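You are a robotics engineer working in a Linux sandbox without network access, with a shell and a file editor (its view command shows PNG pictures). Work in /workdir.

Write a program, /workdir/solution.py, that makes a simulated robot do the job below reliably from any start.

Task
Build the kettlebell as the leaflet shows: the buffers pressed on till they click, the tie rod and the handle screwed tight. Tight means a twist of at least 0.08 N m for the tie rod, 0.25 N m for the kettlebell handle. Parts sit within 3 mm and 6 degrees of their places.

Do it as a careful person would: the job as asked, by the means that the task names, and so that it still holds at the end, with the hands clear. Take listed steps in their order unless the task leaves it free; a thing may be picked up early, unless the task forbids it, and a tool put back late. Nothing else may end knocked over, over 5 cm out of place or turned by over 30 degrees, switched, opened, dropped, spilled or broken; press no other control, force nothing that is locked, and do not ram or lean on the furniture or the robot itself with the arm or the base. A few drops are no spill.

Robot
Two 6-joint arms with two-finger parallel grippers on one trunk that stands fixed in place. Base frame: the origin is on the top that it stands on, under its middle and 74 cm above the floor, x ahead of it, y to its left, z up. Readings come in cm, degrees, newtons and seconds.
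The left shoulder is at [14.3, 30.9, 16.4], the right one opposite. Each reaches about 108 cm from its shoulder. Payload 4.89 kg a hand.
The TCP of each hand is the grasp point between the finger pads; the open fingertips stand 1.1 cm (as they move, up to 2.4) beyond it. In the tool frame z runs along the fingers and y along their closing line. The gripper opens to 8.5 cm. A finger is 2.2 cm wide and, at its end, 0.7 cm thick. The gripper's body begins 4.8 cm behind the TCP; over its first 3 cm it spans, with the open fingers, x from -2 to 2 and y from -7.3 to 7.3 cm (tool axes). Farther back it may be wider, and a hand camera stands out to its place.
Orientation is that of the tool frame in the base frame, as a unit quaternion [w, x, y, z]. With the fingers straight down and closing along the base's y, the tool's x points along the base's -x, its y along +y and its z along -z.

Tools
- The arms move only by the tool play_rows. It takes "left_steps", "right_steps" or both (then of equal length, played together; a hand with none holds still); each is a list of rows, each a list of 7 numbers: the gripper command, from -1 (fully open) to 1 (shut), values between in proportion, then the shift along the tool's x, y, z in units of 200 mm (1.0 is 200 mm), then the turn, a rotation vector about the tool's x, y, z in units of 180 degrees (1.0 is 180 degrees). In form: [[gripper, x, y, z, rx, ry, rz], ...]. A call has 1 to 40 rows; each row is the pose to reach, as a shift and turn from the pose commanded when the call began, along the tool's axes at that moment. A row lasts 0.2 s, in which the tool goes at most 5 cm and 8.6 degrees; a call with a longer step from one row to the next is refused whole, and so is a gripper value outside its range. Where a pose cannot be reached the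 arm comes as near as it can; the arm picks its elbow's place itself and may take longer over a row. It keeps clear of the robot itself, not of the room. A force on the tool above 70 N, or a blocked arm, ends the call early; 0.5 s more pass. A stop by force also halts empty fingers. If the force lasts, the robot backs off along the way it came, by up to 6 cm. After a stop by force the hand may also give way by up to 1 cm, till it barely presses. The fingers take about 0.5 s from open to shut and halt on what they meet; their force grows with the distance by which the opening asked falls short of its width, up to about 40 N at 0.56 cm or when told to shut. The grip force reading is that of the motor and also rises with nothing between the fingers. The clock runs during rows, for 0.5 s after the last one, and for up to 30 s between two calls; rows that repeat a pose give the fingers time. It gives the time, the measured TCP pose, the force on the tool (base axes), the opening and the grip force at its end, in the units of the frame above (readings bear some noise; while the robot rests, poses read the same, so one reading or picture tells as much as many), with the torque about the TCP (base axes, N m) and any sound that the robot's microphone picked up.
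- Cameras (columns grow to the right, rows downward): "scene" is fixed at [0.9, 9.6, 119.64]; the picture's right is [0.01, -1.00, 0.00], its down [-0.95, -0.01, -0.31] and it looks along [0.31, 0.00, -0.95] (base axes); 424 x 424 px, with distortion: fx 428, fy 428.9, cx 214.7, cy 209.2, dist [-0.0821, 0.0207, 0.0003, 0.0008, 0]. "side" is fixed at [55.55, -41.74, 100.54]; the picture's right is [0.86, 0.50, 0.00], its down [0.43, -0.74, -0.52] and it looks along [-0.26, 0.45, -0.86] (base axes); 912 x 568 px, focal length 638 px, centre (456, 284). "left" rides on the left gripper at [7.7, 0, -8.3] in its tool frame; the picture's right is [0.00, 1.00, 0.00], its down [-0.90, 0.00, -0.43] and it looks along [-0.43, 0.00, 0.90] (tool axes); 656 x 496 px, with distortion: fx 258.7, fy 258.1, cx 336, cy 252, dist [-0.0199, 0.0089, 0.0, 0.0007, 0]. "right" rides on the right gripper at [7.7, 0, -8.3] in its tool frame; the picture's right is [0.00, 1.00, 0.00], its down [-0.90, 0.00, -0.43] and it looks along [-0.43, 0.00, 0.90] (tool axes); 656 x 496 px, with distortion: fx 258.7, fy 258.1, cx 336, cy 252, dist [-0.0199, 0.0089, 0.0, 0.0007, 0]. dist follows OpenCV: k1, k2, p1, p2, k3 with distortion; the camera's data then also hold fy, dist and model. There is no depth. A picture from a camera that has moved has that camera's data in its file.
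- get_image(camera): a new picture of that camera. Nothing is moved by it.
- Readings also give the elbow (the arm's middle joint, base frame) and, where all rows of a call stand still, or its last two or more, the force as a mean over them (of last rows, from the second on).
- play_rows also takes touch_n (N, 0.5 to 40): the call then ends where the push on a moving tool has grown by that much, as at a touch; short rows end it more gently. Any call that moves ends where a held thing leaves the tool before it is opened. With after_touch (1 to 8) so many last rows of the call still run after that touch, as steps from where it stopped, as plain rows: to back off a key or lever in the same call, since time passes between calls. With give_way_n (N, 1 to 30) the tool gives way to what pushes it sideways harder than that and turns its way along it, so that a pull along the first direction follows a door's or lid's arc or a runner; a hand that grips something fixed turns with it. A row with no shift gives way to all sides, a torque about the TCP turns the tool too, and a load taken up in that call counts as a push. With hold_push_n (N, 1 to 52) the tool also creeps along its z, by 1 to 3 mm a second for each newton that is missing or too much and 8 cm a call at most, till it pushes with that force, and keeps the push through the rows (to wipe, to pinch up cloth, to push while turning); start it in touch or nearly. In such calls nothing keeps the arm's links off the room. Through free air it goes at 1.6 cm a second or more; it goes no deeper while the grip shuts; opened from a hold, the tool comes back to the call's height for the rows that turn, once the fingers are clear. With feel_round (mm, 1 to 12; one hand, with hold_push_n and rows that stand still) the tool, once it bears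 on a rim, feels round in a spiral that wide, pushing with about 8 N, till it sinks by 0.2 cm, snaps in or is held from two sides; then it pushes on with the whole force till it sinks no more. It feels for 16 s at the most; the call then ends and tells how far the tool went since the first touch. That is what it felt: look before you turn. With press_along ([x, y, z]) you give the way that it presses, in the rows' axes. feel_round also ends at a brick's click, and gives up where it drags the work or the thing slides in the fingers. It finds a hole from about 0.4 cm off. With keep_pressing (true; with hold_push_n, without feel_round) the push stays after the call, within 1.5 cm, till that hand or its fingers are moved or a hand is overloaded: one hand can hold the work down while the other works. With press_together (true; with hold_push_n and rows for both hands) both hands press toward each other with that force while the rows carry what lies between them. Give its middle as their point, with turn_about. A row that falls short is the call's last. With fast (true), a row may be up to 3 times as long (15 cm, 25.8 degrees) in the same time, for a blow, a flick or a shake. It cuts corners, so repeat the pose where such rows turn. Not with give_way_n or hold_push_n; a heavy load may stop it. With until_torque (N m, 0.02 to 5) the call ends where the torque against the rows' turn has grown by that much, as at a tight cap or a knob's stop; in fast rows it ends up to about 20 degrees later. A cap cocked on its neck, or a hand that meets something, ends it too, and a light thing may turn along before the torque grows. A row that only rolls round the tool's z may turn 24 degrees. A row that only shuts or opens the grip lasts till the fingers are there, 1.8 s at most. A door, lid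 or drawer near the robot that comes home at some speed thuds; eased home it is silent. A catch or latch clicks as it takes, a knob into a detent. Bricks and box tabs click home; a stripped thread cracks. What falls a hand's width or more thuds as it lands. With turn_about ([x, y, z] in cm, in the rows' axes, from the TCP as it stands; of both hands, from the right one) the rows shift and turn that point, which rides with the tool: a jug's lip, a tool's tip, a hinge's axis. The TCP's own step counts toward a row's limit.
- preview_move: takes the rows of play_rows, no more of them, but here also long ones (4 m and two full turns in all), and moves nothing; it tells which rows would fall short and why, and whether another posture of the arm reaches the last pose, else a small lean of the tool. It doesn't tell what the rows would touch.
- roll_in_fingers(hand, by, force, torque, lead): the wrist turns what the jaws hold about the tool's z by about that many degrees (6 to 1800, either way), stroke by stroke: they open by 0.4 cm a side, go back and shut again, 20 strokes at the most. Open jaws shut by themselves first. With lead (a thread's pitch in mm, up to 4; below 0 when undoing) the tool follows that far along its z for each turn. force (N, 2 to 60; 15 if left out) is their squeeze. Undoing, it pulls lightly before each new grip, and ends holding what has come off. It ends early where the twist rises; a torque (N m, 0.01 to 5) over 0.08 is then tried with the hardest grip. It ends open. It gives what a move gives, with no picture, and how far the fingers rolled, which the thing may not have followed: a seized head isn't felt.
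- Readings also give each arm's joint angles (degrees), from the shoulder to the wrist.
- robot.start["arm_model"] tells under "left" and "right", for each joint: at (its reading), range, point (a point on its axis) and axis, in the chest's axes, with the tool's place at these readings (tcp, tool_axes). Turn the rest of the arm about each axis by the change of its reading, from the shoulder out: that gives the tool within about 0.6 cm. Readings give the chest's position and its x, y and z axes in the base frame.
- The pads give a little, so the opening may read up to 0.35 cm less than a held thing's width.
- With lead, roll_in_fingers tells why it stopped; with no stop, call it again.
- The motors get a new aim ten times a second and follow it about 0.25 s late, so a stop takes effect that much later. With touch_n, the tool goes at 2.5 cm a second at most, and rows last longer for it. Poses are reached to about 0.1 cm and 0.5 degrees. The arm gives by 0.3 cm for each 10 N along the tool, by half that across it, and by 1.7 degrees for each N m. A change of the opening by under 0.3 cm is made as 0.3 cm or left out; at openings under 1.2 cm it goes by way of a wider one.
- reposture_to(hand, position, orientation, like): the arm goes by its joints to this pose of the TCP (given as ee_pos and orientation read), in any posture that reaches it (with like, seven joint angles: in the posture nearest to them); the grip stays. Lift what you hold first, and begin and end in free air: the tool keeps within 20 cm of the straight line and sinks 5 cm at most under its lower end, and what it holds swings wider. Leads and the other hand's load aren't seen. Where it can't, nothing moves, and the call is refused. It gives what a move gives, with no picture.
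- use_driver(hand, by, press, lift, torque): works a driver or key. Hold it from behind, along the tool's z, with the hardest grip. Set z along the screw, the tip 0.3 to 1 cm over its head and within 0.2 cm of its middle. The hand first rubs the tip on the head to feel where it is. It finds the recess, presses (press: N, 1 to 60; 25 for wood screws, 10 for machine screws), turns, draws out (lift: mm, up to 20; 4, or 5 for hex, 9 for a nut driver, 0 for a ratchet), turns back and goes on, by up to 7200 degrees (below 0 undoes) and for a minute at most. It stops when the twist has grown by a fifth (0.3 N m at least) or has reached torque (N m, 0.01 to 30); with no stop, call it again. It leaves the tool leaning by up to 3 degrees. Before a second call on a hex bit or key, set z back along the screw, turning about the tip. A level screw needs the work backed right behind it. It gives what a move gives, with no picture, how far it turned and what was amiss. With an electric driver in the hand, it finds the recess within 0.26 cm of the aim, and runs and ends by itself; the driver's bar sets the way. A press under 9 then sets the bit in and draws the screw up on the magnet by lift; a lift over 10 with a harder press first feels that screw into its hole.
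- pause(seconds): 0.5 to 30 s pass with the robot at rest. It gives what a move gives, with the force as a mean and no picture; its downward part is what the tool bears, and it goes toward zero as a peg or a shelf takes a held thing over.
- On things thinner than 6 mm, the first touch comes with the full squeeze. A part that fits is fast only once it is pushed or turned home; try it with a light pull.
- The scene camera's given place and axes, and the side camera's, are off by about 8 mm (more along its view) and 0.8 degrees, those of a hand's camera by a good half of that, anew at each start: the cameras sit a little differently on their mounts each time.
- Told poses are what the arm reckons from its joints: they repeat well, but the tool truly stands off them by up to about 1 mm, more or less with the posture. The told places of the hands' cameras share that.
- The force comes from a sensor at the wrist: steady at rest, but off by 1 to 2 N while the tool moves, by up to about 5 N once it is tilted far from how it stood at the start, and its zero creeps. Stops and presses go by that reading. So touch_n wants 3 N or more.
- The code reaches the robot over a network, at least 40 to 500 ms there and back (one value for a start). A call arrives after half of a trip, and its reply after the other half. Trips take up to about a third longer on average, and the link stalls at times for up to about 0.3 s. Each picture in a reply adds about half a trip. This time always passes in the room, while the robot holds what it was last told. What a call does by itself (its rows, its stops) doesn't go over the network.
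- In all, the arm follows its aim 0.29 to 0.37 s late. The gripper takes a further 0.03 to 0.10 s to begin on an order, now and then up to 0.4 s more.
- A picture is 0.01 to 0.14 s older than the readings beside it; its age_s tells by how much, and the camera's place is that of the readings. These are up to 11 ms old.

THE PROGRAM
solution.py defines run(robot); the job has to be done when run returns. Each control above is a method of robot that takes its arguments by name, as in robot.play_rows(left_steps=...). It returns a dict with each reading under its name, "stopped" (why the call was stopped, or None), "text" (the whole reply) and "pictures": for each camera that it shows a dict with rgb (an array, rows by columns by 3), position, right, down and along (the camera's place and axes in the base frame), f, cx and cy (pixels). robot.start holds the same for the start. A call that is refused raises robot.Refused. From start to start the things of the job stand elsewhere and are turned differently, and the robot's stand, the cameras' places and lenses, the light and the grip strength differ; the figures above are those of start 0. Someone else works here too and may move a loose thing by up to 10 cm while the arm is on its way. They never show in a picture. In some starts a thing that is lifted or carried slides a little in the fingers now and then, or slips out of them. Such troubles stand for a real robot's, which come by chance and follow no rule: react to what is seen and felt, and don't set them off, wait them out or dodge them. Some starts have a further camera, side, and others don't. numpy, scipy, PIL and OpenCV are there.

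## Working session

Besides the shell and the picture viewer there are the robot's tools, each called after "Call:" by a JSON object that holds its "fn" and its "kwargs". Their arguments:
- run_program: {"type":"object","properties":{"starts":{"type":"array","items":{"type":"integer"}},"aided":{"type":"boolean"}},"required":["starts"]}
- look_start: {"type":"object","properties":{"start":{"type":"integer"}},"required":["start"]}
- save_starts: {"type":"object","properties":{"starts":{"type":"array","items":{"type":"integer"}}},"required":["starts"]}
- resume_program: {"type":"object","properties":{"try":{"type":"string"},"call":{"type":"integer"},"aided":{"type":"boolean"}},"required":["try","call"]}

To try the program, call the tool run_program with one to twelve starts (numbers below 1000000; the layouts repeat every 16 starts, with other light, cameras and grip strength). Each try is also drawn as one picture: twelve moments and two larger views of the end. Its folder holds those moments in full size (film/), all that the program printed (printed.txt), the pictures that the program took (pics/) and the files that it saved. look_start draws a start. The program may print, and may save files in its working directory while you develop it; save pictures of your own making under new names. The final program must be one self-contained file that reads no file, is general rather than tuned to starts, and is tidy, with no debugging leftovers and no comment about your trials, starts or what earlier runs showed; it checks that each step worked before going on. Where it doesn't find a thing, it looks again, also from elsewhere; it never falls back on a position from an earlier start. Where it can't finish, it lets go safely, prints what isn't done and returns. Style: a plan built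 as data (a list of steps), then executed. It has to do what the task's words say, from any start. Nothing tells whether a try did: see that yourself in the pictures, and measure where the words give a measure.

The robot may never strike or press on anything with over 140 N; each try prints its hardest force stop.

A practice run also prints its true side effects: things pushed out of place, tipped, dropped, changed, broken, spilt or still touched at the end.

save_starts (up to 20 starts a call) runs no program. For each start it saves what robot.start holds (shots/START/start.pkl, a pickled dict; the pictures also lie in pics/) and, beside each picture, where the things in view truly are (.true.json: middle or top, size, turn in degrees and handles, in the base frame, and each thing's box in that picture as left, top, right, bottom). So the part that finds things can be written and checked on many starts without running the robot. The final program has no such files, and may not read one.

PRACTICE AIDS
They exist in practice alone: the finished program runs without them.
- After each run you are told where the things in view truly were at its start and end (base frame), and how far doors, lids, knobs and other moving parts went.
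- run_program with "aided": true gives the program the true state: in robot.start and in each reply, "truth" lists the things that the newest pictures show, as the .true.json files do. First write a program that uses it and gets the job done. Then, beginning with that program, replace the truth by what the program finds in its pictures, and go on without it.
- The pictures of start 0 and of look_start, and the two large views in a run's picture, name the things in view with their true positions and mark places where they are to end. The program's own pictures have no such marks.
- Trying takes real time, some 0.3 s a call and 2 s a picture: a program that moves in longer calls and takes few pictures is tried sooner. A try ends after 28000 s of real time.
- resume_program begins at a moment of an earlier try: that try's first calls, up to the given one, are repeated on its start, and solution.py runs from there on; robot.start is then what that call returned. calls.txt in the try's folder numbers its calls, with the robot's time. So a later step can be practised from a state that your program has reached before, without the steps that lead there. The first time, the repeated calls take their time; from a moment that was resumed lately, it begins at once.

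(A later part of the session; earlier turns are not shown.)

Call:
{"fn": "run_program", "kwargs": {"starts": [48,49,50,51,52,53,54,55,56,57,58,59]}}

```text
start 48: the program ran to its end; ended at 1292 s after 586 calls; force stops 0; side effects: none; picture: runs/031_start48/film.png
truly, at the start (base frame, cm): kettlebell base middle [28.9, 9.8, 3.3], turned 11.0 degrees; weight carrier middle [35.7, 37.5, 2.8], turned -114.0 degrees; steel weight middle [9.7, 13.5, 3.8], turned -171.0 degrees; steel weight middle [7.4, 28.4, 3.8], turned -151.0 degrees; steel weight middle [33.4, 49.7, 3.8], turned 128.0 degrees; steel weight middle [25.1, 24.8, 3.8], turned -177.0 degrees; steel weight middle [38.6, 56.5, 3.8], turned -100.0 degrees; top shell middle [36.4, -18.4, 5.0], turned -88.0 degrees; rubber buffer middle [43.0, 17.4, 0.6], turned 137.0 degrees; rubber buffer middle [19.0, -8.2, 0.6], turned -120.0 degrees; rubber buffer middle [37.5, -4.5, 0.6], turned 34.0 degrees; rubber buffer middle [12.5, -2.8, 0.6], turned 15.0 degrees; rubber buffer middle [13.8, 4.4, 0.6], turned -145.0 degrees; rubber buffer middle [44.9, 6.4, 0.6], turned -37.0 degrees; tie rod middle [30.5, -3.5, 8.2], turned -90.0 degrees; kettlebell handle middle [13.6, -22.8, 1.8], turned -33.0 degrees
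truly, at the end (base frame, cm): kettlebell base middle [28.9, 9.8, 3.3], turned 11.0 degrees; weight carrier middle [28.9, 9.7, 5.2], turned -109.0 degrees; steel weight middle [32.9, 10.6, 6.2], turned -66.0 degrees; steel weight middle [31.6, 6.7, 6.2], turned 164.0 degrees; steel weight middle [24.9, 9.0, 6.2], turned 50.0 degrees; steel weight middle [30.2, 13.7, 6.2], turned 64.0 degrees; steel weight middle [26.2, 12.9, 6.2], turned 124.0 degrees; top shell middle [28.9, 9.8, 10.9], turned -107.0 degrees; rubber buffer middle [32.9, 10.6, 9.9], turned -150.0 degrees; rubber buffer middle [30.2, 13.7, 9.9], turned -19.0 degrees; rubber buffer middle [24.9, 9.0, 9.9], turned 106.0 degrees; rubber buffer middle [31.6, 6.7, 9.9], turned -50.0 degrees; rubber buffer middle [27.6, 5.9, 9.9], turned 107.0 degrees; rubber buffer middle [26.2, 12.9, 9.9], turned -25.0 degrees; tie rod middle [28.9, 9.8, 9.2], turned -62.0 degrees; kettlebell handle middle [28.9, 9.8, 21.5], turned -22.0 degrees
The kettlebell is built.
calls 586 cpu 70

start 49: the program ran to its end; ended at 1352 s after 596 calls; force stops 0; side effects: none; picture: runs/031_start49/film.png
truly, at the start (base frame, cm): kettlebell base middle [38.0, 4.0, 3.3], turned -75.0 degrees; weight carrier middle [39.3, 22.7, 2.8], turned -84.0 degrees; steel weight middle [38.5, 56.4, 3.8], turned 38.0 degrees; steel weight middle [49.5, 40.4, 3.8], turned -144.0 degrees; steel weight middle [26.7, 20.4, 3.8], turned 114.0 degrees; steel weight middle [43.7, 47.8, 3.8], turned -131.0 degrees; steel weight middle [31.0, 47.0, 3.8], turned 157.0 degrees; steel weight middle [12.2, 8.9, 3.8], turned 105.0 degrees; top shell middle [38.5, -22.7, 5.0], turned -119.0 degrees; rubber buffer middle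 [28.2, 34.7, 0.6], turned 148.0 degrees; rubber buffer middle [10.3, 18.0, 0.6], turned -119.0 degrees; rubber buffer middle [18.9, 8.0, 0.6], turned -132.0 degrees; rubber buffer middle [18.5, -3.2, 0.6], turned 151.0 degrees; rubber buffer middle [5.4, -17.8, 0.6], turned -116.0 degrees; tie rod middle [30.5, -8.5, 8.2], turned -90.0 degrees; kettlebell handle middle [30.5, -42.1, 1.8], turned -5.0 degrees
truly, at the end (base frame, cm): kettlebell base middle [38.0, 4.0, 3.3], turned -75.0 degrees; weight carrier middle [38.0, 4.0, 5.2], turned -74.0 degrees; steel weight middle [39.1, 0.0, 6.2], turned -36.0 degrees; steel weight middle [40.8, 6.9, 6.2], turned 131.0 degrees; steel weight middle [34.0, 5.0, 6.2], turned -166.0 degrees; steel weight middle [42.0, 3.0, 6.2], turned -125.0 degrees; steel weight middle [35.1, 1.0, 6.2], turned -6.0 degrees; steel weight middle [36.9, 7.9, 6.2], turned 48.0 degrees; top shell middle [37.9, 4.0, 10.9], turned -14.0 degrees; rubber buffer middle [39.1, 0.0, 9.9], turned 163.0 degrees; rubber buffer middle [35.1, 1.0, 9.9], turned -175.0 degrees; rubber buffer middle [36.9, 7.9, 9.9], turned -41.0 degrees; rubber buffer middle [40.8, 6.9, 9.9], turned -109.0 degrees; rubber buffer middle [42.0, 3.0, 9.9], turned -87.0 degrees; tie rod middle [38.0, 4.0, 9.2], turned -38.0 degrees; kettlebell handle middle [38.0, 4.0, 21.5], turned 24.0 degrees
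Trying again: the part slipped out of the fingers
Trying again: the shell is not where it was
The kettlebell is built.
calls 596 cpu 65

start 50: the program ran to its end; ended at 1558 s after 623 calls; force stops 0; side effects: none; picture: runs/031_start50/film.png
truly, at the start (base frame, cm): kettlebell base middle [34.6, -6.9, 3.3], turned -93.0 degrees; weight carrier middle [32.8, 16.5, 2.8], turned 108.0 degrees; steel weight middle [29.1, 36.5, 3.8], turned -127.0 degrees; steel weight middle [21.3, 24.0, 3.8], turned -135.0 degrees; steel weight middle [20.1, -1.6, 3.8], turned 68.0 degrees; steel weight middle [23.0, 42.5, 3.8], turned 79.0 degrees; steel weight middle [43.9, 46.9, 3.8], turned 1.0 degrees; top shell middle [32.2, -32.0, 5.0], turned 93.0 degrees; rubber buffer middle [14.1, 5.8, 0.6], turned 112.0 degrees; rubber buffer middle [23.0, 5.8, 0.6], turned 180.0 degrees; rubber buffer middle [12.3, -13.7, 0.6], turned -140.0 degrees; rubber buffer middle [11.5, -2.4, 0.6], turned 10.0 degrees; rubber buffer middle [4.8, -23.3, 0.6], turned 127.0 degrees; rubber buffer middle [30.8, -18.6, 0.6], turned 83.0 degrees; tie rod middle [25.5, -18.5, 8.2], turned -90.0 degrees; kettlebell handle middle [26.0, -51.7, 1.8], turned -135.0 degrees
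truly, at the end (base frame, cm): kettlebell base middle [34.6, -6.9, 3.3], turned -92.0 degrees; weight carrier middle [34.6, -6.9, 5.2], turned 87.0 degrees; steel weight middle [31.1, -4.7, 6.2], turned -64.0 degrees; steel weight middle [34.8, -2.8, 6.2], turned -134.0 degrees; steel weight middle [38.2, -5.0, 6.2], turned 171.0 degrees; steel weight middle [34.4, -11.0, 6.2], turned 130.0 degrees; steel weight middle [38.0, -9.2, 6.2], turned -27.0 degrees; top shell middle [34.5, -6.9, 10.9], turned 177.0 degrees; rubber buffer middle [31.1, -4.7, 9.9], turned 11.0 degrees; rubber buffer middle [30.9, -8.8, 9.9], turned -135.0 degrees; rubber buffer middle [38.2, -5.0, 9.9], turned -49.0 degrees; rubber buffer middle [34.4, -11.0, 9.9], turned 17.0 degrees; rubber buffer middle [34.8, -2.8, 9.9], turned 82.0 degrees; rubber buffer middle [38.0, -9.2, 9.9], turned 18.0 degrees; tie rod middle [34.6, -6.9, 9.2], turned -122.0 degrees; kettlebell handle middle [34.6, -6.9, 21.5], turned 104.0 degrees
Trying again: the fingers missed the buffer
The kettlebell is built.
calls 623 cpu 86

start 51: the program ran to its end; ended at 1252 s after 522 calls; force stops 0; side effects: none; picture: runs/031_start51/film.png
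truly, at the start (base frame, cm): kettlebell base middle [36.9, -6.6, 3.3], turned -93.0 degrees; weight carrier middle [36.1, 12.5, 2.8], turned -19.0 degrees; steel weight middle [25.5, 31.3, 3.8], turned -64.0 degrees; steel weight middle [19.2, -0.6, 3.8], turned 114.0 degrees; steel weight middle [25.2, 46.7, 3.8], turned 55.0 degrees; steel weight middle [9.4, -6.2, 3.8], turned -149.0 degrees; steel weight middle [23.4, 23.4, 3.8], turned 44.0 degrees; steel weight middle [45.8, 33.3, 3.8], turned -57.0 degrees; top shell middle [41.5, -30.0, 5.0], turned -90.0 degrees; rubber buffer middle [16.6, -16.4, 0.6], turned -67.0 degrees; rubber buffer middle [17.2, -22.5, 0.6], turned -66.0 degrees; rubber buffer middle [17.7, -27.8, 0.6], turned -113.0 degrees; rubber buffer middle [22.8, -20.0, 0.6], turned -2.0 degrees; rubber buffer middle [24.5, -12.0, 0.6], turned 179.0 degrees; rubber buffer middle [28.9, -30.4, 0.6], turned -154.0 degrees; tie rod middle [30.5, -18.5, 8.2], turned -90.0 degrees
truly, at the end (base frame, cm): kettlebell base middle [36.9, -6.6, 3.3], turned -93.0 degrees; weight carrier middle [36.9, -6.6, 5.2], turned -33.0 degrees; steel weight middle [40.5, -4.7, 6.2], turned 55.0 degrees; steel weight middle [40.3, -8.8, 6.2], turned -19.0 degrees; steel weight middle [36.7, -10.7, 6.2], turned -76.0 degrees; top shell middle [36.9, -6.5, 10.9], turned -93.0 degrees; rubber buffer middle [37.1, -2.5, 9.9], turned 8.0 degrees; rubber buffer middle [33.2, -8.5, 9.9], turned 10.0 degrees; rubber buffer middle [33.4, -4.4, 9.9], turned -160.0 degrees; rubber buffer middle [36.7, -10.7, 9.9], turned 41.0 degrees; rubber buffer middle [40.3, -8.8, 9.9], turned 174.0 degrees; rubber buffer middle [40.5, -4.7, 9.9], turned 129.0 degrees; tie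 rod middle [36.9, -6.6, 9.2], turned -77.0 degrees; kettlebell handle middle [36.9, -6.6, 21.5], turned 83.0 degrees; leaflet middle [61.1, -6.7, 13.3], turned -89.0 degrees
The kettlebell is built.
calls 522 cpu 49

start 52: the program ran to its end; ended at 1177 s after 550 calls; force stops 0; side effects: none; picture: runs/031_start52/film.png
truly, at the start (base frame, cm): kettlebell base middle [39.9, 8.2, 3.3], turned -98.0 degrees; weight carrier middle [29.0, 40.7, 2.8], turned 97.0 degrees; steel weight middle [52.3, 40.6, 3.8], turned -36.0 degrees; steel weight middle [18.6, 28.0, 3.8], turned 150.0 degrees; steel weight middle [37.9, 54.7, 3.8], turned 38.0 degrees; steel weight middle [52.8, 52.6, 3.8], turned -158.0 degrees; steel weight middle [26.5, 14.2, 3.8], turned 142.0 degrees; steel weight middle [24.7, 2.1, 3.8], turned -12.0 degrees; top shell middle [33.7, -17.9, 5.0], turned -178.0 degrees; rubber buffer middle [3.5, 7.5, 0.6], turned 101.0 degrees; rubber buffer middle [14.9, -14.5, 0.6], turned 179.0 degrees; rubber buffer middle [46.0, -4.8, 0.6], turned -124.0 degrees; rubber buffer middle [27.9, 28.7, 0.6], turned -86.0 degrees; rubber buffer middle [14.6, 5.6, 0.6], turned 166.0 degrees; rubber buffer middle [19.4, -21.9, 0.6], turned 176.0 degrees; tie rod middle [30.5, -3.5, 8.2], turned -90.0 degrees
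truly, at the end (base frame, cm): kettlebell base middle [39.8, 8.3, 3.3], turned -97.0 degrees; weight carrier middle [39.8, 8.3, 5.2], turned 83.0 degrees; steel weight middle [36.5, 10.7, 6.2], turned -26.0 degrees; steel weight middle [43.6, 9.9, 6.2], turned 175.0 degrees; steel weight middle [39.3, 4.2, 6.2], turned 35.0 degrees; steel weight middle [36.0, 6.7, 6.2], turned 77.0 degrees; steel weight middle [40.2, 12.4, 6.2], turned -164.0 degrees; steel weight middle [43.0, 5.9, 6.2], turned -47.0 degrees; top shell middle [39.9, 8.3, 10.9], turned 143.0 degrees; rubber buffer middle [43.0, 5.9, 9.9], turned -56.0 degrees; rubber buffer middle [40.2, 12.4, 9.9], turned 170.0 degrees; rubber buffer middle [39.3, 4.2, 9.9], turned -81.0 degrees; rubber buffer middle [43.6, 9.9, 9.9], turned -38.0 degrees; rubber buffer middle [36.0, 6.7, 9.9], turned 132.0 degrees; rubber buffer middle [36.5, 10.7, 9.9], turned -100.0 degrees; tie rod middle [39.8, 8.3, 9.2], turned -110.0 degrees
Trying again: the part slipped out of the fingers
The kettlebell is built.
calls 550 cpu 55

start 53: the program ran to its end; ended at 1339 s after 642 calls; force stops 0; side effects: none; picture: runs/031_start53/film.png
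truly, at the start (base frame, cm): kettlebell base middle [34.8, -2.5, 3.3], turned -2.0 degrees; weight carrier middle [38.3, 18.0, 2.8], turned 16.0 degrees; steel weight middle [52.5, 32.8, 3.8], turned 100.0 degrees; steel weight middle [17.5, 6.4, 3.8], turned 102.0 degrees; steel weight middle [46.2, 49.1, 3.8], turned -21.0 degrees; steel weight middle [38.9, 43.7, 3.8], turned 102.0 degrees; steel weight middle [34.3, 35.2, 3.8], turned 171.0 degrees; steel weight middle [23.0, -22.0, 3.8], turned -112.0 degrees; top shell middle [41.5, -25.0, 5.0], turned -90.0 degrees; rubber buffer middle [15.6, 26.3, 0.6], turned 89.0 degrees; rubber buffer middle [5.5, 8.2, 0.6], turned 7.0 degrees; rubber buffer middle [22.4, -1.2, 0.6], turned 103.0 degrees; rubber buffer middle [15.6, -25.0, 0.6], turned -134.0 degrees; rubber buffer middle [19.2, -9.2, 0.6], turned 112.0 degrees; rubber buffer middle [23.4, -34.7, 0.6], turned -79.0 degrees; tie rod middle [30.5, -13.5, 8.2], turned -90.0 degrees
truly, at the end (base frame, cm): kettlebell base middle [34.8, -2.6, 3.3], turned -2.0 degrees; weight carrier middle [34.8, -2.6, 5.2], turned 58.0 degrees; steel weight middle [37.0, 0.9, 6.2], turned -18.0 degrees; steel weight middle [32.8, 1.0, 6.2], turned -121.0 degrees; steel weight middle [36.8, -6.2, 6.2], turned -138.0 degrees; steel weight middle [32.7, -6.1, 6.2], turned 73.0 degrees; steel weight middle [30.7, -2.5, 6.2], turned 84.0 degrees; steel weight middle [38.9, -2.7, 6.2], turned -113.0 degrees; top shell middle [34.9, -2.5, 10.9], turned -79.0 degrees; rubber buffer middle [32.8, 1.0, 9.9], turned 102.0 degrees; rubber buffer middle [36.8, -6.2, 9.9], turned 55.0 degrees; rubber buffer middle [32.7, -6.1, 9.9], turned 41.0 degrees; rubber buffer middle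 [37.0, 0.9, 9.9], turned 178.0 degrees; rubber buffer middle [38.9, -2.7, 9.9], turned -174.0 degrees; rubber buffer middle [30.7, -2.5, 9.9], turned -68.0 degrees; tie rod middle [34.8, -2.6, 9.2], turned -77.0 degrees
Trying again: the fingers missed the carrier
Trying again: the part slipped out of the fingers
Trying again: the part slipped out of the fingers
Trying again: the buffer is the other way round
The kettlebell is built.
calls 642 cpu 69

start 54: the program ran to its end; ended at 1341 s after 602 calls; force stops 0; side effects: none; picture: runs/031_start54/film.png
truly, at the start (base frame, cm): kettlebell base middle [29.4, -7.2, 3.3], turned -91.0 degrees; weight carrier middle [31.6, 10.6, 2.8], turned -180.0 degrees; steel weight middle [18.6, 38.9, 3.8], turned -122.0 degrees; steel weight middle [11.4, -4.4, 3.8], turned -88.0 degrees; steel weight middle [47.5, 22.3, 3.8], turned 156.0 degrees; steel weight middle [21.7, 24.2, 3.8], turned -64.0 degrees; steel weight middle [10.6, 29.3, 3.8], turned -113.0 degrees; steel weight middle [18.0, 9.0, 3.8], turned 160.0 degrees; top shell middle [36.5, -30.0, 5.0], turned -90.0 degrees; rubber buffer middle [9.0, 8.7, 0.6], turned 61.0 degrees; rubber buffer middle [18.2, -20.6, 0.6], turned 51.0 degrees; rubber buffer middle [17.8, -5.4, 0.6], turned -167.0 degrees; rubber buffer middle [0.2, -19.8, 0.6], turned 54.0 degrees; rubber buffer middle [17.9, -25.7, 0.6], turned -141.0 degrees; rubber buffer middle [5.9, -19.2, 0.6], turned -77.0 degrees; tie rod middle [25.5, -18.5, 8.2], turned -90.0 degrees
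truly, at the end (base frame, cm): kettlebell base middle [29.4, -7.2, 3.3], turned -91.0 degrees; weight carrier middle [29.4, -7.2, 5.2], turned 149.0 degrees; steel weight middle [32.9, -9.2, 6.2], turned 147.0 degrees; steel weight middle [25.8, -9.2, 6.2], turned -104.0 degrees; steel weight middle [25.9, -5.1, 6.2], turned 141.0 degrees; steel weight middle [29.5, -3.1, 6.2], turned -61.0 degrees; steel weight middle [29.3, -11.3, 6.2], turned 126.0 degrees; steel weight middle [33.0, -5.1, 6.2], turned 105.0 degrees; top shell middle [29.5, -7.1, 10.9], turned -76.0 degrees; rubber buffer middle [29.3, -11.3, 9.9], turned -34.0 degrees; rubber buffer middle [25.9, -5.1, 9.9], turned 156.0 degrees; rubber buffer middle [32.9, -9.2, 9.9], turned -123.0 degrees; rubber buffer middle [25.8, -9.2, 9.9], turned -54.0 degrees; rubber buffer middle [33.0, -5.1, 9.9], turned -104.0 degrees; rubber buffer middle [29.5, -3.1, 9.9], turned -108.0 degrees; tie rod middle [29.4, -7.2, 9.2], turned -87.0 degrees
Trying again: the fingers missed the buffer
The kettlebell is built.
calls 602 cpu 74

start 55: the program ran to its end; ended at 1177 s after 556 calls; force stops 0; side effects: none; picture: runs/031_start55/film.png
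truly, at the start (base frame, cm): kettlebell base middle [27.6, -5.6, 3.3], turned -85.0 degrees; weight carrier middle [26.2, 19.1, 2.8], turned -170.0 degrees; steel weight middle [20.7, 30.6, 3.8], turned -20.0 degrees; steel weight middle [11.6, 27.7, 3.8], turned -93.0 degrees; steel weight middle [33.4, 7.0, 3.8], turned 179.0 degrees; steel weight middle [51.7, 21.9, 3.8], turned 155.0 degrees; steel weight middle [47.6, 36.8, 3.8], turned 75.0 degrees; steel weight middle [9.6, 7.7, 3.8], turned 160.0 degrees; top shell middle [35.4, -30.6, 5.0], turned -96.0 degrees; rubber buffer middle [15.4, 8.0, 0.6], turned -166.0 degrees; rubber buffer middle [41.2, -17.0, 0.6], turned -167.0 degrees; rubber buffer middle [8.6, 17.7, 0.6], turned -77.0 degrees; rubber buffer middle [41.2, -0.8, 0.6], turned -152.0 degrees; rubber buffer middle [1.4, -12.9, 0.6], turned 147.0 degrees; rubber buffer middle [23.1, -35.8, 0.6], turned -66.0 degrees; tie rod middle [25.5, -18.5, 8.2], turned -90.0 degrees
truly, at the end (base frame, cm): kettlebell base middle [27.6, -5.7, 3.3], turned -85.0 degrees; weight carrier middle [27.5, -5.6, 5.2], turned -145.0 degrees; steel weight middle [27.2, -1.5, 6.2], turned -120.0 degrees; steel weight middle [30.9, -3.3, 6.2], turned -146.0 degrees; steel weight middle [27.9, -9.7, 6.2], turned 74.0 degrees; steel weight middle [24.2, -8.0, 6.2], turned -10.0 degrees; steel weight middle [23.9, -3.9, 6.2], turned 150.0 degrees; top shell middle [27.6, -5.7, 10.9], turned -96.0 degrees; rubber buffer middle [30.9, -3.3, 9.9], turned -128.0 degrees; rubber buffer middle [24.2, -8.0, 9.9], turned -69.0 degrees; rubber buffer middle [27.2, -1.5, 9.9], turned -27.0 degrees; rubber buffer middle [31.2, -7.4, 9.9], turned 107.0 degrees; rubber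 buffer middle [23.9, -3.9, 9.9], turned -8.0 degrees; rubber buffer middle [27.9, -9.7, 9.9], turned -120.0 degrees; tie rod middle [27.6, -5.7, 9.2], turned -64.0 degrees; kettlebell handle middle [27.6, -5.7, 21.5], turned 110.0 degrees
Trying again: the fingers missed the carrier
The kettlebell is built.
calls 556 cpu 68

start 56: the program ran to its end; ended at 1157 s after 523 calls; force stops 0; side effects: none; picture: runs/031_start56/film.png
truly, at the start (base frame, cm): kettlebell base middle [33.8, 0.7, 3.3], turned 22.0 degrees; weight carrier middle [41.5, 19.9, 2.8], turned -91.0 degrees; steel weight middle [16.9, 9.6, 3.8], turned 31.0 degrees; steel weight middle [35.8, 36.6, 3.8], turned 43.0 degrees; steel weight middle [36.2, 30.2, 3.8], turned 125.0 degrees; steel weight middle [32.2, 42.9, 3.8], turned -132.0 degrees; steel weight middle [30.6, 20.7, 3.8], turned 125.0 degrees; steel weight middle [13.4, -1.8, 3.8], turned 164.0 degrees; top shell middle [40.4, -24.4, 5.0], turned -89.0 degrees; rubber buffer middle [25.1, -17.8, 0.6], turned 134.0 degrees; rubber buffer middle [28.0, -24.8, 0.6], turned -73.0 degrees; rubber buffer middle [7.8, -2.0, 0.6], turned 122.0 degrees; rubber buffer middle [27.8, 15.2, 0.6], turned 111.0 degrees; rubber buffer middle [9.9, -9.9, 0.6], turned -1.0 degrees; tie rod middle [30.5, -13.5, 8.2], turned -90.0 degrees; kettlebell handle middle [38.1, -44.4, 1.8], turned 61.0 degrees
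truly, at the end (base frame, cm): kettlebell base middle [33.8, 0.7, 3.3], turned 22.0 degrees; weight carrier middle [33.8, 0.7, 5.2], turned -97.0 degrees; steel weight middle [30.0, -0.8, 6.2], turned -37.0 degrees; steel weight middle [30.5, 3.2, 6.2], turned 4.0 degrees; steel weight middle [34.3, 4.8, 6.2], turned 16.0 degrees; steel weight middle [33.2, -3.3, 6.2], turned 147.0 degrees; steel weight middle [37.6, 2.3, 6.2], turned -165.0 degrees; steel weight middle [37.0, -1.8, 6.2], turned -141.0 degrees; top shell middle [33.8, 0.8, 10.9], turned -98.0 degrees; rubber buffer middle [33.2, -3.3, 9.9], turned 128.0 degrees; rubber buffer middle [34.3, 4.8, 9.9], turned -85.0 degrees; rubber buffer middle [37.0, -1.8, 9.9], turned -99.0 degrees; rubber buffer middle [37.6, 2.3, 9.9], turned 141.0 degrees; rubber buffer middle [30.0, -0.8, 9.9], turned 51.0 degrees; tie rod middle [33.8, 0.7, 9.2], turned -62.0 degrees; kettlebell handle middle [33.8, 0.7, 21.5], turned 108.0 degrees
The kettlebell is built.
calls 523 cpu 45

start 57: the program ran to its end; ended at 1180 s after 574 calls; force stops 0; side effects: none; picture: runs/031_start57/film.png
truly, at the start (base frame, cm): kettlebell base middle [34.1, -0.5, 3.3], turned -167.0 degrees; weight carrier middle [39.1, 20.4, 2.8], turned -95.0 degrees; steel weight middle [30.2, 32.9, 3.8], turned -140.0 degrees; steel weight middle [40.8, 43.4, 3.8], turned -20.0 degrees; steel weight middle [44.4, 35.1, 3.8], turned 68.0 degrees; steel weight middle [10.0, 16.4, 3.8], turned 54.0 degrees; steel weight middle [25.4, 40.7, 3.8], turned -52.0 degrees; steel weight middle [19.1, 10.7, 3.8], turned 179.0 degrees; top shell middle [41.5, -25.0, 5.0], turned -90.0 degrees; rubber buffer middle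 [47.8, 9.7, 0.6], turned -66.0 degrees; rubber buffer middle [37.9, -13.5, 0.6], turned -59.0 degrees; rubber buffer middle [14.1, -30.4, 0.6], turned 32.0 degrees; rubber buffer middle [28.9, 15.8, 0.6], turned -42.0 degrees; rubber buffer middle [20.3, -3.7, 0.6], turned 93.0 degrees; rubber buffer middle [24.6, -24.1, 0.6], turned -7.0 degrees; tie rod middle [30.5, -13.5, 8.2], turned -90.0 degrees
truly, at the end (base frame, cm): kettlebell base middle [34.1, -0.5, 3.3], turned -166.0 degrees; weight carrier middle [34.1, -0.5, 5.2], turned -106.0 degrees; steel weight middle [30.1, -1.5, 6.2], turned 126.0 degrees; steel weight middle [37.0, -3.5, 6.2], turned 55.0 degrees; steel weight middle [38.1, 0.5, 6.2], turned -54.0 degrees; steel weight middle [31.3, 2.4, 6.2], turned 100.0 degrees; steel weight middle [33.0, -4.5, 6.2], turned -68.0 degrees; steel weight middle [35.2, 3.4, 6.2], turned 177.0 degrees; top shell middle [34.1, -0.6, 10.9], turned -107.0 degrees; rubber buffer middle [30.1, -1.5, 9.9], turned -145.0 degrees; rubber buffer middle [33.0, -4.5, 9.9], turned -34.0 degrees; rubber buffer middle [37.0, -3.5, 9.9], turned 31.0 degrees; rubber buffer middle [35.2, 3.4, 9.9], turned 40.0 degrees; rubber buffer middle [31.3, 2.4, 9.9], turned 89.0 degrees; rubber buffer middle [38.1, 0.5, 9.9], turned 93.0 degrees; tie rod middle [34.1, -0.5, 9.2], turned -76.0 degrees
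Trying again: the part slipped out of the fingers
Trying again: the arm fell short
The kettlebell is built.
calls 574 cpu 60

start 58: the program ran to its end; ended at 1527 s after 621 calls; force stops 0; side effects: none; picture: runs/031_start58/film.png
truly, at the start (base frame, cm): kettlebell base middle [28.6, -3.3, 3.3], turned 17.0 degrees; weight carrier middle [37.9, 15.5, 2.8], turned -83.0 degrees; steel weight middle [20.7, 34.2, 3.8], turned 56.0 degrees; steel weight middle [22.5, 11.9, 3.8], turned 92.0 degrees; steel weight middle [41.8, 25.7, 3.8], turned 90.0 degrees; steel weight middle [30.1, 39.9, 3.8], turned -140.0 degrees; steel weight middle [28.3, 29.9, 3.8], turned -32.0 degrees; steel weight middle [15.8, 24.0, 3.8], turned -19.0 degrees; top shell middle [36.3, -28.6, 5.0], turned -90.0 degrees; rubber buffer middle [41.7, -14.4, 0.6], turned -88.0 degrees; rubber buffer middle [11.8, 6.7, 0.6], turned -46.0 degrees; rubber buffer middle [17.4, -21.7, 0.6], turned -161.0 degrees; rubber buffer middle [9.2, -18.5, 0.6], turned 116.0 degrees; rubber buffer middle [20.5, -29.7, 0.6], turned -66.0 degrees; rubber buffer middle [27.1, -45.1, 0.6], turned 140.0 degrees; tie rod middle [25.5, -18.5, 8.2], turned -90.0 degrees
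truly, at the end (base frame, cm): kettlebell base middle [28.6, -3.3, 3.3], turned 18.0 degrees; weight carrier middle [28.6, -3.2, 5.2], turned -102.0 degrees; steel weight middle [31.7, -5.9, 6.2], turned 74.0 degrees; steel weight middle [25.6, -0.5, 6.2], turned 83.0 degrees; steel weight middle [29.5, 0.8, 6.2], turned -3.0 degrees; steel weight middle [27.8, -7.2, 6.2], turned 165.0 degrees; steel weight middle [32.5, -2.0, 6.2], turned -57.0 degrees; steel weight middle [24.7, -4.6, 6.2], turned 48.0 degrees; top shell middle [28.6, -3.3, 10.9], turned -79.0 degrees; rubber buffer middle [25.6, -0.5, 9.9], turned -55.0 degrees; rubber buffer middle [31.7, -5.9, 9.9], turned -2.0 degrees; rubber buffer middle [24.7, -4.6, 9.9], turned -127.0 degrees; rubber buffer middle [32.5, -2.0, 9.9], turned -143.0 degrees; rubber buffer middle [29.5, 0.8, 9.9], turned -167.0 degrees; tie rod middle [28.6, -3.3, 9.2], turned -116.0 degrees; kettlebell handle middle [28.6, -3.3, 21.5], turned 116.0 degrees
Trying again: the part slipped out of the fingers
Trying again: the part slipped out of the fingers
The kettlebell is built.
calls 621 cpu 163

start 59: the program ran to its end; ended at 1397 s after 578 calls; force stops 0; side effects: none; picture: runs/031_start59/film.png
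truly, at the start (base frame, cm): kettlebell base middle [34.4, 11.2, 3.3], turned 175.0 degrees; weight carrier middle [28.5, 31.2, 2.8], turned -73.0 degrees; steel weight middle [16.3, 51.1, 3.8], turned -110.0 degrees; steel weight middle [35.4, 44.0, 3.8], turned 52.0 degrees; steel weight middle [32.7, 58.6, 3.8], turned -125.0 degrees; steel weight middle [32.0, 49.8, 3.8], turned -95.0 degrees; steel weight middle [51.5, 43.7, 3.8], turned 173.0 degrees; steel weight middle [23.0, -4.5, 3.8], turned 90.0 degrees; top shell middle [43.8, -32.4, 5.0], turned 112.0 degrees; rubber buffer middle [12.7, 10.9, 0.6], turned -158.0 degrees; rubber buffer middle [45.5, -10.4, 0.6], turned -176.0 degrees; rubber buffer middle [40.9, -7.8, 0.6], turned 11.0 degrees; rubber buffer middle [37.3, -0.7, 0.6], turned 72.0 degrees; rubber buffer middle [48.1, 5.0, 0.6], turned -30.0 degrees; tie rod middle [30.5, -3.5, 8.2], turned -90.0 degrees; kettlebell handle middle [12.2, -20.5, 1.8], turned -145.0 degrees
truly, at the end (base frame, cm): kettlebell base middle [34.5, 11.3, 3.3], turned 175.0 degrees; weight carrier middle [34.5, 11.3, 5.2], turned -65.0 degrees; steel weight middle [38.6, 10.9, 6.2], turned -158.0 degrees; steel weight middle [32.8, 15.0, 6.2], turned -58.0 degrees; steel weight middle [30.4, 11.6, 6.2], turned 141.0 degrees; steel weight middle [32.2, 7.9, 6.2], turned -126.0 degrees; steel weight middle [36.8, 14.6, 6.2], turned 83.0 degrees; steel weight middle [36.2, 7.6, 6.2], turned 56.0 degrees; top shell middle [34.5, 11.3, 10.9], turned 103.0 degrees; rubber buffer middle [36.8, 14.6, 9.9], turned -126.0 degrees; rubber buffer middle [30.4, 11.6, 9.9], turned -76.0 degrees; rubber buffer middle [32.2, 7.9, 9.9], turned 47.0 degrees; rubber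 buffer middle [36.2, 7.6, 9.9], turned 23.0 degrees; rubber buffer middle [38.6, 10.9, 9.9], turned 41.0 degrees; tie rod middle [34.5, 11.3, 9.2], turned -30.0 degrees; kettlebell handle middle [34.5, 11.3, 21.5], turned 25.0 degrees
Trying again: the part slipped out of the fingers
The kettlebell is built.
calls 578 cpu 126
```

```bash
cd /workdir && ls && cat mk.sh && ./mk.sh && wc solution.py && tail -120 solution.py
```

```text
dev
mk.sh
pics
runs
shots
solution.py
src
start0
#!/bin/bash
cd /workdir
cat src/p1.py src/p2.py src/p3.py src/p4.py "$@" > solution.py
python3 -c "import ast;ast.parse(open('solution.py').read())"
 1953 11308 92099 solution.py
        seat, angle = self.begin_stroke(hand, self.held[hand].pose.inverse(), yaws, manner.hover)
        self.refind_base(self.on_assembly(self.look(hand)))
        seat = upright(self.base.p + manner.seat * Z, seat.yaw)
        arms.move(hand, self.tool_for(hand, seat.raised(manner.hover)))
        views = self.watch(OTHER[hand], self.base.p + 21 * Z, facing)
        seen, _ = fit(views, self.assembly().outline, self.base, (0.2, 0.2, 0.1, 0, 0, 0))
        self.measure_grip(hand, views, seen.p - self.base.p)
        arms.move(hand, self.tool_for(hand, seat.raised(manner.entry + 0.5)))
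        arms.line(hand, self.tool_for(hand, seat), step=0.25, touch_n=5, free=False)
        if self.height(hand, seat) > 0.95:
            self.feel_round(hand, 8)
        if self.height(hand, seat) > 0.95:
            arms.rise(hand, 3)
            raise Setback("the handle does not find the thread")
        self.swing(hand, angle, 6, hold_push_n=5)
        self.let_go(hand, manner.seat * Z, arms.pose(hand).yaw - self.base.yaw)
        arms.rise(hand, 7)

    def twist_handle(self, hand):
        """One stroke from above the handle; returns whether it has come tight."""
        arms, manner, handle = self.arms, MANNERS[HANDLE], self.built[-1]
        grip, yaw = top_grip(HANDLE, 0).raised(0.3), (self.base @ handle.pose).yaw
        seat, angle = self.begin_stroke(hand, grip, (yaw, yaw + 180), 7)
        arms.move(hand, seat @ grip, step=2, touch_n=8)
        resting = arms.torque(hand)[2]
        arms.jaws(hand, 0)
        if abs(arms.opening(hand) - manner.width) > 0.45:
            raise Setback("the fingers missed the handle's bar")
        if self.swing(hand, angle, 6, until_torque=0.25):
            for _ in range(12):
                if arms.torque(hand)[2] - resting > HANDLE_TWIST:
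                    break
                self.swing(hand, -3, 1.5)
        tight = arms.torque(hand)[2] - resting > HANDLE_TWIST
        self.screwed[HANDLE] += wrap((seat @ grip).yaw - arms.pose(hand).yaw - 90) + 90
        arms.jaws(hand, manner.width + manner.release)
        handle.pose = upright(handle.pose.p, arms.pose(hand).yaw - self.base.yaw)
        arms.rise(hand, 7)
        return tight

    def tighten_handle(self):
        hand = min(HANDS, key=lambda hand: length((self.arms.pose(hand).p - self.base.p)[:2]))
        self.check_screwed(HANDLE, any(self.twist_handle(hand) for _ in range(24)))

    # ------------------------------------------------------------ when things go wrong

    def back_out(self):
        """Brings the hands back into the open; returns where a part was lost, if one was."""
        arms, place = self.arms, None
        for hand in HANDS:
            if hand in self.held and arms.opening(hand) < 0.8:
                self.unhold(hand)
                place = arms.pose(hand).p
                self.drops.append(place)
            if hand not in self.held and arms.grip[hand] == 1:
                arms.jaws(hand, min(arms.opening(hand) + 1.5, FULL_OPENING))
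            if self.mover.slack(hand, arms.joints(hand))[0, -2:].min() < 0:
                arms.line(hand, approach(arms.aim[hand], 8)[0], step=2.5)
        return place

    def recover(self, setback):
        """Clears the hands and, if something is amiss at a place, looks there."""
        lost_at = self.back_out()
        place = setback.place if lost_at is None else lost_at
        for hand in HANDS if isinstance(setback, NoWay) else ():
            self.mover.stand_off(hand)
        for hand, thing in list(self.held.items()):
            if thing.kind not in (ROD, HANDLE):
                self.put_down(hand)
        if place is not None:
            self.look_round(place)

    def attempt(self, action, *arguments):
        setback = None
        for _ in range(ATTEMPTS):
            try:
                if setback:
                    self.recover(setback)
                return action(self, *arguments)
            except (Setback, self.robot.Refused) as caught:
                setback = caught if isinstance(caught, Setback) else Setback(caught)
                print("Trying again:", caught)
        raise Stuck(str(setback))

    def withdraw(self):
        """Puts down what is still held, and takes the hands up and away."""
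        self.back_out()
        for hand in HANDS:
            if hand in self.held:
                self.put_down(hand)
            here = self.arms.pose(hand)
            if here.p[2] < 40:
                self.mover.enter([Way(hand, [here.raised(rise)], rise, None) for rise in (12, 6)], past=True)


PLAN = [
    ("find the parts", Job.survey),
    ("put the carrier into the base", Job.insert_carrier),
    *[(f"put weight {k + 1} into the carrier", Job.insert_weight, k) for k in range(6)],
    *[(f"press buffer {k + 1} on its weight", Job.press_buffer, k) for k in range(6)],
    ("stand the tie rod in the carrier", Job.insert_rod),
    ("screw the tie rod tight", Job.screw_rod),
    ("put on the top shell", Job.close_shell),
    ("start the handle on the thread", Job.start_handle),
    ("screw the handle tight", Job.tighten_handle),
    ("take the hands clear", Job.withdraw),
]


def run(robot):
    job, steps = Job(robot), list(PLAN)
    try:
        while steps:
            job.attempt(*steps[0][1:])
            steps.pop(0)
        print("The kettlebell is built.")
    except Stuck as reason:
        print(f"Stopped: {reason}. Not done: " + "; ".join(name for name, *_ in steps))
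        with contextlib.suppress(Stuck):
            job.attempt(Job.withdraw)
```

```bash
cd /workdir && python3 dev/dig.py 031 | head -150
```

```text
## 031_start48
   insert_rod #451 t842 L 2r {'hold_push_n': 9, 'feel_round': 4} [28.96  9.63 19.82] y-137.7 l1.0 w1.43
       left joints allow a turn about the tool's z of: [70.0, -270.0] | the left tool went since the first touch: [-0.01, -0.05, -0.14]
   insert_rod #456 t865 L 2r {'hold_push_n': 9, 'feel_round': 4} [28.95  9.65 19.69] y-138.2 l1.1 w1.43
       left joints allow a turn about the tool's z of: [70.0, -270.0] | the left tool went since the first touch: [-0.03, -0.02, -0.14]
   heights 0.01 0.06 0.09 -0.06 0.07 0.12 -0.06 0.18 0.11 0.13 0.22 0.15 0.16 -0.19 0.06 | before click 1.2 27.1 23.7 16.5 17.3 18.3 | noway 14 | survey calls 57
## 031_start49
   insert_carrier #76 t162 L 2r {'hold_push_n': 10, 'feel_round': 4} [37.62  4.32  9.44] y45.0 l6.3 w2.56 row 2 (left hand): it sank and bears again, or is h
       left joints allow a turn about the tool's z of: [250.0, -90.0] | the left tool went since the first touch: [-0.43, 0.42, -0.61] | stopped in row 2 (left hand): it sank and bears again, or is held from two sides; the commanded pose is now the measured one
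   insert_carrier #81 t173 L 2r {'hold_push_n': 10, 'feel_round': 4} [37.61  3.66  9.29] y41.5 l0.7 w2.56 row 2 (left hand): it sank and bears again, or is h
       left joints allow a turn about the tool's z of: [250.0, -90.0] | the left tool went since the first touch: [-0.38, -0.3, -0.64] | stopped in row 2 (left hand): it sank and bears again, or is held from two sides; the commanded pose is now the measured one
   insert_weight (3) #156 t301 L 6r  [43.72 47.88 18.78] y0.0 l0.2 w0.0 row 6 (left hand): LEFT ['heard: thud']
   insert_weight (3) ! Setback the part slipped out of the fingers | after #156
      > look_round [43.72 47.88 18.78]
   insert_rod #459 t901 R 2r {'hold_push_n': 9, 'feel_round': 4} [37.98  3.94 15.3 ] y105.5 l0.5 w1.48 row 2 (right hand): it sank and bears again, or is
       right joints allow a turn about the tool's z of: [240.0, -110.0] | the right tool went since the first touch: [0.06, -0.06, -4.72] | stopped in row 2 (right hand): it sank and bears again, or is held from two sides; the commanded pose is now the measured 
   close_shell ! Setback the shell is not where it was | after #474
      > look_round [ 38.49 -22.7    5.  ]
   heights 0.06 -0.05 0.09 0.03 0.05 0.03 0.03 0.21 0.05 0.16 0.18 0.10 0.13 -0.20 0.09 | before click 18.2 19.6 18.9 18.4 26. 23.7 | noway 6 | survey calls 58
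## 031_start50
   press_buffer (0) ! Setback the fingers missed the buffer | after #241
      > look_round [22.98  5.79  0.59]
   heights 0.05 0.05 0.02 0.09 -0.07 0.11 0.01 0.17 0.15 0.14 0.12 0.14 0.20 -0.13 0.06 | before click 24.8 17. 18.4 18.6 18.9 26.3 | noway 1 | survey calls 58
## 031_start51
   heights -0.00 0.02 -0.02 0.01 0.05 0.05 -0.04 0.18 0.15 0.13 0.18 0.04 0.15 -0.14 -0.00 | before click 15.9 16.2 23.1 23.3 21.7 15.8 | noway 7 | survey calls 54
## 031_start52
   insert_carrier #67 t138 R 6r  [29.03 40.72 16.63] y36.7 l0.3 w0.0 row 6 (right hand): the held thing left the tool; the comma ['heard: thud']
   insert_carrier ! Setback the part slipped out of the fingers | after #67
      > look_round [29.03 40.72 16.63]
   heights -0.05 0.09 -0.03 0.02 0.07 -0.05 0.04 0.14 0.38 0.10 0.10 0.13 0.21 -0.19 0.07 | before click 28.9 0.5 24.9 17.2 23.4 22.5 | noway 7 | survey calls 57
## 031_start53
   insert_carrier ! Setback the fingers missed the carrier | after #67
      > look_round [38.32 17.93  2.5 ]
   insert_carrier #94 t174 L 2r {'hold_push_n': 10, 'feel_round': 4} [34.86 -2.56  8.01] y101.7 l0.1 w2.55 row 2 (left hand): it sank and bears again, or is 
       left joints allow a turn about the tool's z of: [320.0, -30.0] | the left tool went since the first touch: [0.04, 0.07, -1.94] | stopped in row 2 (left hand): it sank and bears again, or is held from two sides; the commanded pose is now the measured one
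   insert_weight (5) #210 t362 L 6r  [45.6  46.37 17.68] y75.1 l15.1 w0.0 row 5 (left hand): LEFT
   insert_weight (5) ! Setback the part slipped out of the fingers | after #210
      > look_round [45.6  46.37 17.68]
   press_buffer (5) #424 t775 R 6r {'touch_n': 8} [26.3  14.49  5.08] y60.1 l30.3 w0.0 row 6 (right hand): the held thing left the tool; the comma
   press_buffer (5) ! Setback the part slipped out of the fingers | after #424
      > look_round [26.3  14.48  5.08]
   press_buffer (5) ! Setback the buffer is the other way round | after #441
   heights -0.03 0.07 0.10 0.05 0.01 0.08 0.04 0.14 0.20 0.18 0.09 0.15 0.18 -0.19 0.10 | before click 17. 18.1 1. 24.7 1.1 23.4 | noway 1 | survey calls 57
## 031_start54
   insert_carrier #76 t157 L 2r {'hold_push_n': 10, 'feel_round': 4} [29.44 -7.15  8.07] y2.6 l1.0 w2.5 row 2 (left hand): it sank and bears again, or is hel
       left joints allow a turn about the tool's z of: [220.0, -120.0] | the left tool went since the first touch: [-0.03, 0.01, -1.95] | stopped in row 2 (left hand): it sank and bears again, or is held from two sides; the commanded pose is now the measured one
   press_buffer (4) ! Setback the fingers missed the buffer | after #384
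      > look_round [9.11 8.75 0.59]
   insert_rod #481 t938 R 2r {'hold_push_n': 9, 'feel_round': 4} [29.48 -7.23 15.3 ] y29.3 l0.3 w1.47 row 2 (right hand): it sank and bears again, or is 
       right joints allow a turn about the tool's z of: [160.0, -180.0] | the right tool went since the first touch: [-0.06, -0.08, -4.7] | stopped in row 2 (right hand): it sank and bears again, or is held from two sides; the commanded pose is now the measured 
   heights -0.01 -0.01 0.02 0.01 0.04 0.04 0.00 0.17 0.14 0.35 0.37 0.16 0.34 -0.21 0.05 | before click 1.6 1.8 1.7 24.5 0.1 17.5 | noway 5 | survey calls 58
## 031_start55
   insert_carrier ! Setback the fingers missed the carrier | after #68
      > look_round [26.14 19.16  2.5 ]
   heights 0.00 0.05 0.02 0.03 -0.02 0.08 -0.03 0.41 0.18 0.38 0.33 0.13 0.11 -0.13 0.05 | before click 18.2 1.2 26.6 1.3 23.7 23.7 | noway 32 | survey calls 56
## 031_start56
   insert_carrier #75 t167 L 2r {'hold_push_n': 10, 'feel_round': 4} [33.76  0.66  7.87] y42.5 l0.6 w2.48
       left joints allow a turn about the tool's z of: [250.0, -90.0] | the left tool went since the first touch: [0.05, 0.0, -0.16] | head pan, tilt: [-3.6, 63.7]
   heights -0.17 0.08 0.04 0.08 -0.02 0.15 0.08 0.24 0.17 0.15 0.42 0.16 0.18 -0.14 0.07 | before click 17.6 24.8 17.7 1.4 16.8 24. | noway 0 | survey calls 57
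## 031_start57
   insert_weight (4) #170 t293 L 14r  [42.05  6.23 21.21] y-13.6 l0.4 w0.0 row 10 (left hand): the held thing left the tool; the comma ['heard: thud']
   insert_weight (4) ! Setback the part slipped out of the fingers | after #170
      > look_round [42.05  6.23 21.21]
   press_buffer (5) ! NoWay the arm fell short | after #397
   heights 0.00 0.08 0.01 0.05 0.06 -0.02 -0.01 0.16 0.11 0.13 0.07 0.06 0.30 -0.13 0.06 | before click 17.7 18.2 18. 1.8 23.9 -0.1 | noway 2 | survey calls 57
## 031_start58
   insert_carrier #66 t149 L 6r  [37.95 15.43 14.94] y37.1 l0.1 w0.0 row 5 (left hand): LEFT
   insert_carrier ! Setback the part slipped out of the fingers | after #66
      > look_round [37.95 15.43 14.94]
      > survey
   insert_carrier #131 t359 R 2r {'hold_push_n': 10, 'feel_round': 4} [28.48 -3.2   9.42] y78.1 l1.3 w2.49
       right joints allow a turn about the tool's z of: [210.0, -140.0] | the right tool went since the first touch: [-0.1, 0.19, -0.55]
   insert_carrier #136 t373 R 2r {'hold_push_n': 10, 'feel_round': 4} [28.46 -3.75  7.9 ] y76.7 l12.0 w2.49 row 2 (right hand): it sank and bears again, or i
       right joints allow a turn about the tool's z of: [210.0, -130.0] | the right tool went since the first touch: [0.29, -0.04, -2.0] | stopped in row 2 (right hand): it sank and bears again, or is held from two sides; the commanded pose is now the measured o
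   insert_weight (1) #168 t430 L 6r  [41.82 25.7  18.73] y119.9 l0.2 w0.0 row 6 (left hand): LEFT
   insert_weight (1) ! Setback the part slipped out of the fingers | after #168
      > look_round [41.82 25.7  18.73]
   heights -0.03 0.10 -0.01 0.02 0.00 -0.01 0.03 0.14 0.19 0.19 0.16 0.13 0.16 -0.17 0.11 | before click 24.4 18.1 18.5 1.2 19.2 26.6 | noway 2 | survey calls 57
## 031_start59
   insert_carrier #75 t169 L 2r {'hold_push_n': 10, 'feel_round': 4} [34.36 11.2   8.07] y54.1 l0.1 w2.55 row 2 (left hand): it sank and bears again, or is h
       left joints allow a turn about the tool's z of: [250.0, -90.0] | the left tool went since the first touch: [-0.11, 0.05, -1.96] | head pan, tilt: [7.2, 65.4] | stopped in row 2 (left hand): it sank and bears again, or is held from two sides; the commanded
   insert_weight (5) #203 t413 L 6r  [30.01 34.03 16.34] y0.2 l0.1 w0.0 row 5 (left hand): LEFT
   insert_weight (5) ! Setback the part slipped out of the fingers | after #203
      > look_round [30.01 34.03 16.34]
      > survey
   heights 0.02 0.04 -0.05 0.02 0.01 0.07 0.16 0.14 0.37 0.20 0.21 0.39 0.09 -0.20 0.08 | before click 15.7 23.3 0.7 24.3 24.2 0.7 | noway 0 | survey calls 57
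```

```bash
cd /workdir && cat src/p1.py src/p2.py src/p3.py src/p4.py | diff - solution.py && echo same && grep -nE "open\(|pickle|truth|import |print\(" solution.py
```

```text
same
7:import contextlib
8:import copy
9:import itertools
10:import math
11:import re
12:from dataclasses import dataclass, replace
14:import cv2
15:import numpy as np
16:from scipy import ndimage
17:from scipy.spatial.distance import cdist
18:from scipy.spatial.transform import Rotation
1915:                print("Trying again:", caught)
1949:        print("The kettlebell is built.")
1951:        print(f"Stopped: {reason}. Not done: " + "; ".join(name for name, *_ in steps))
```

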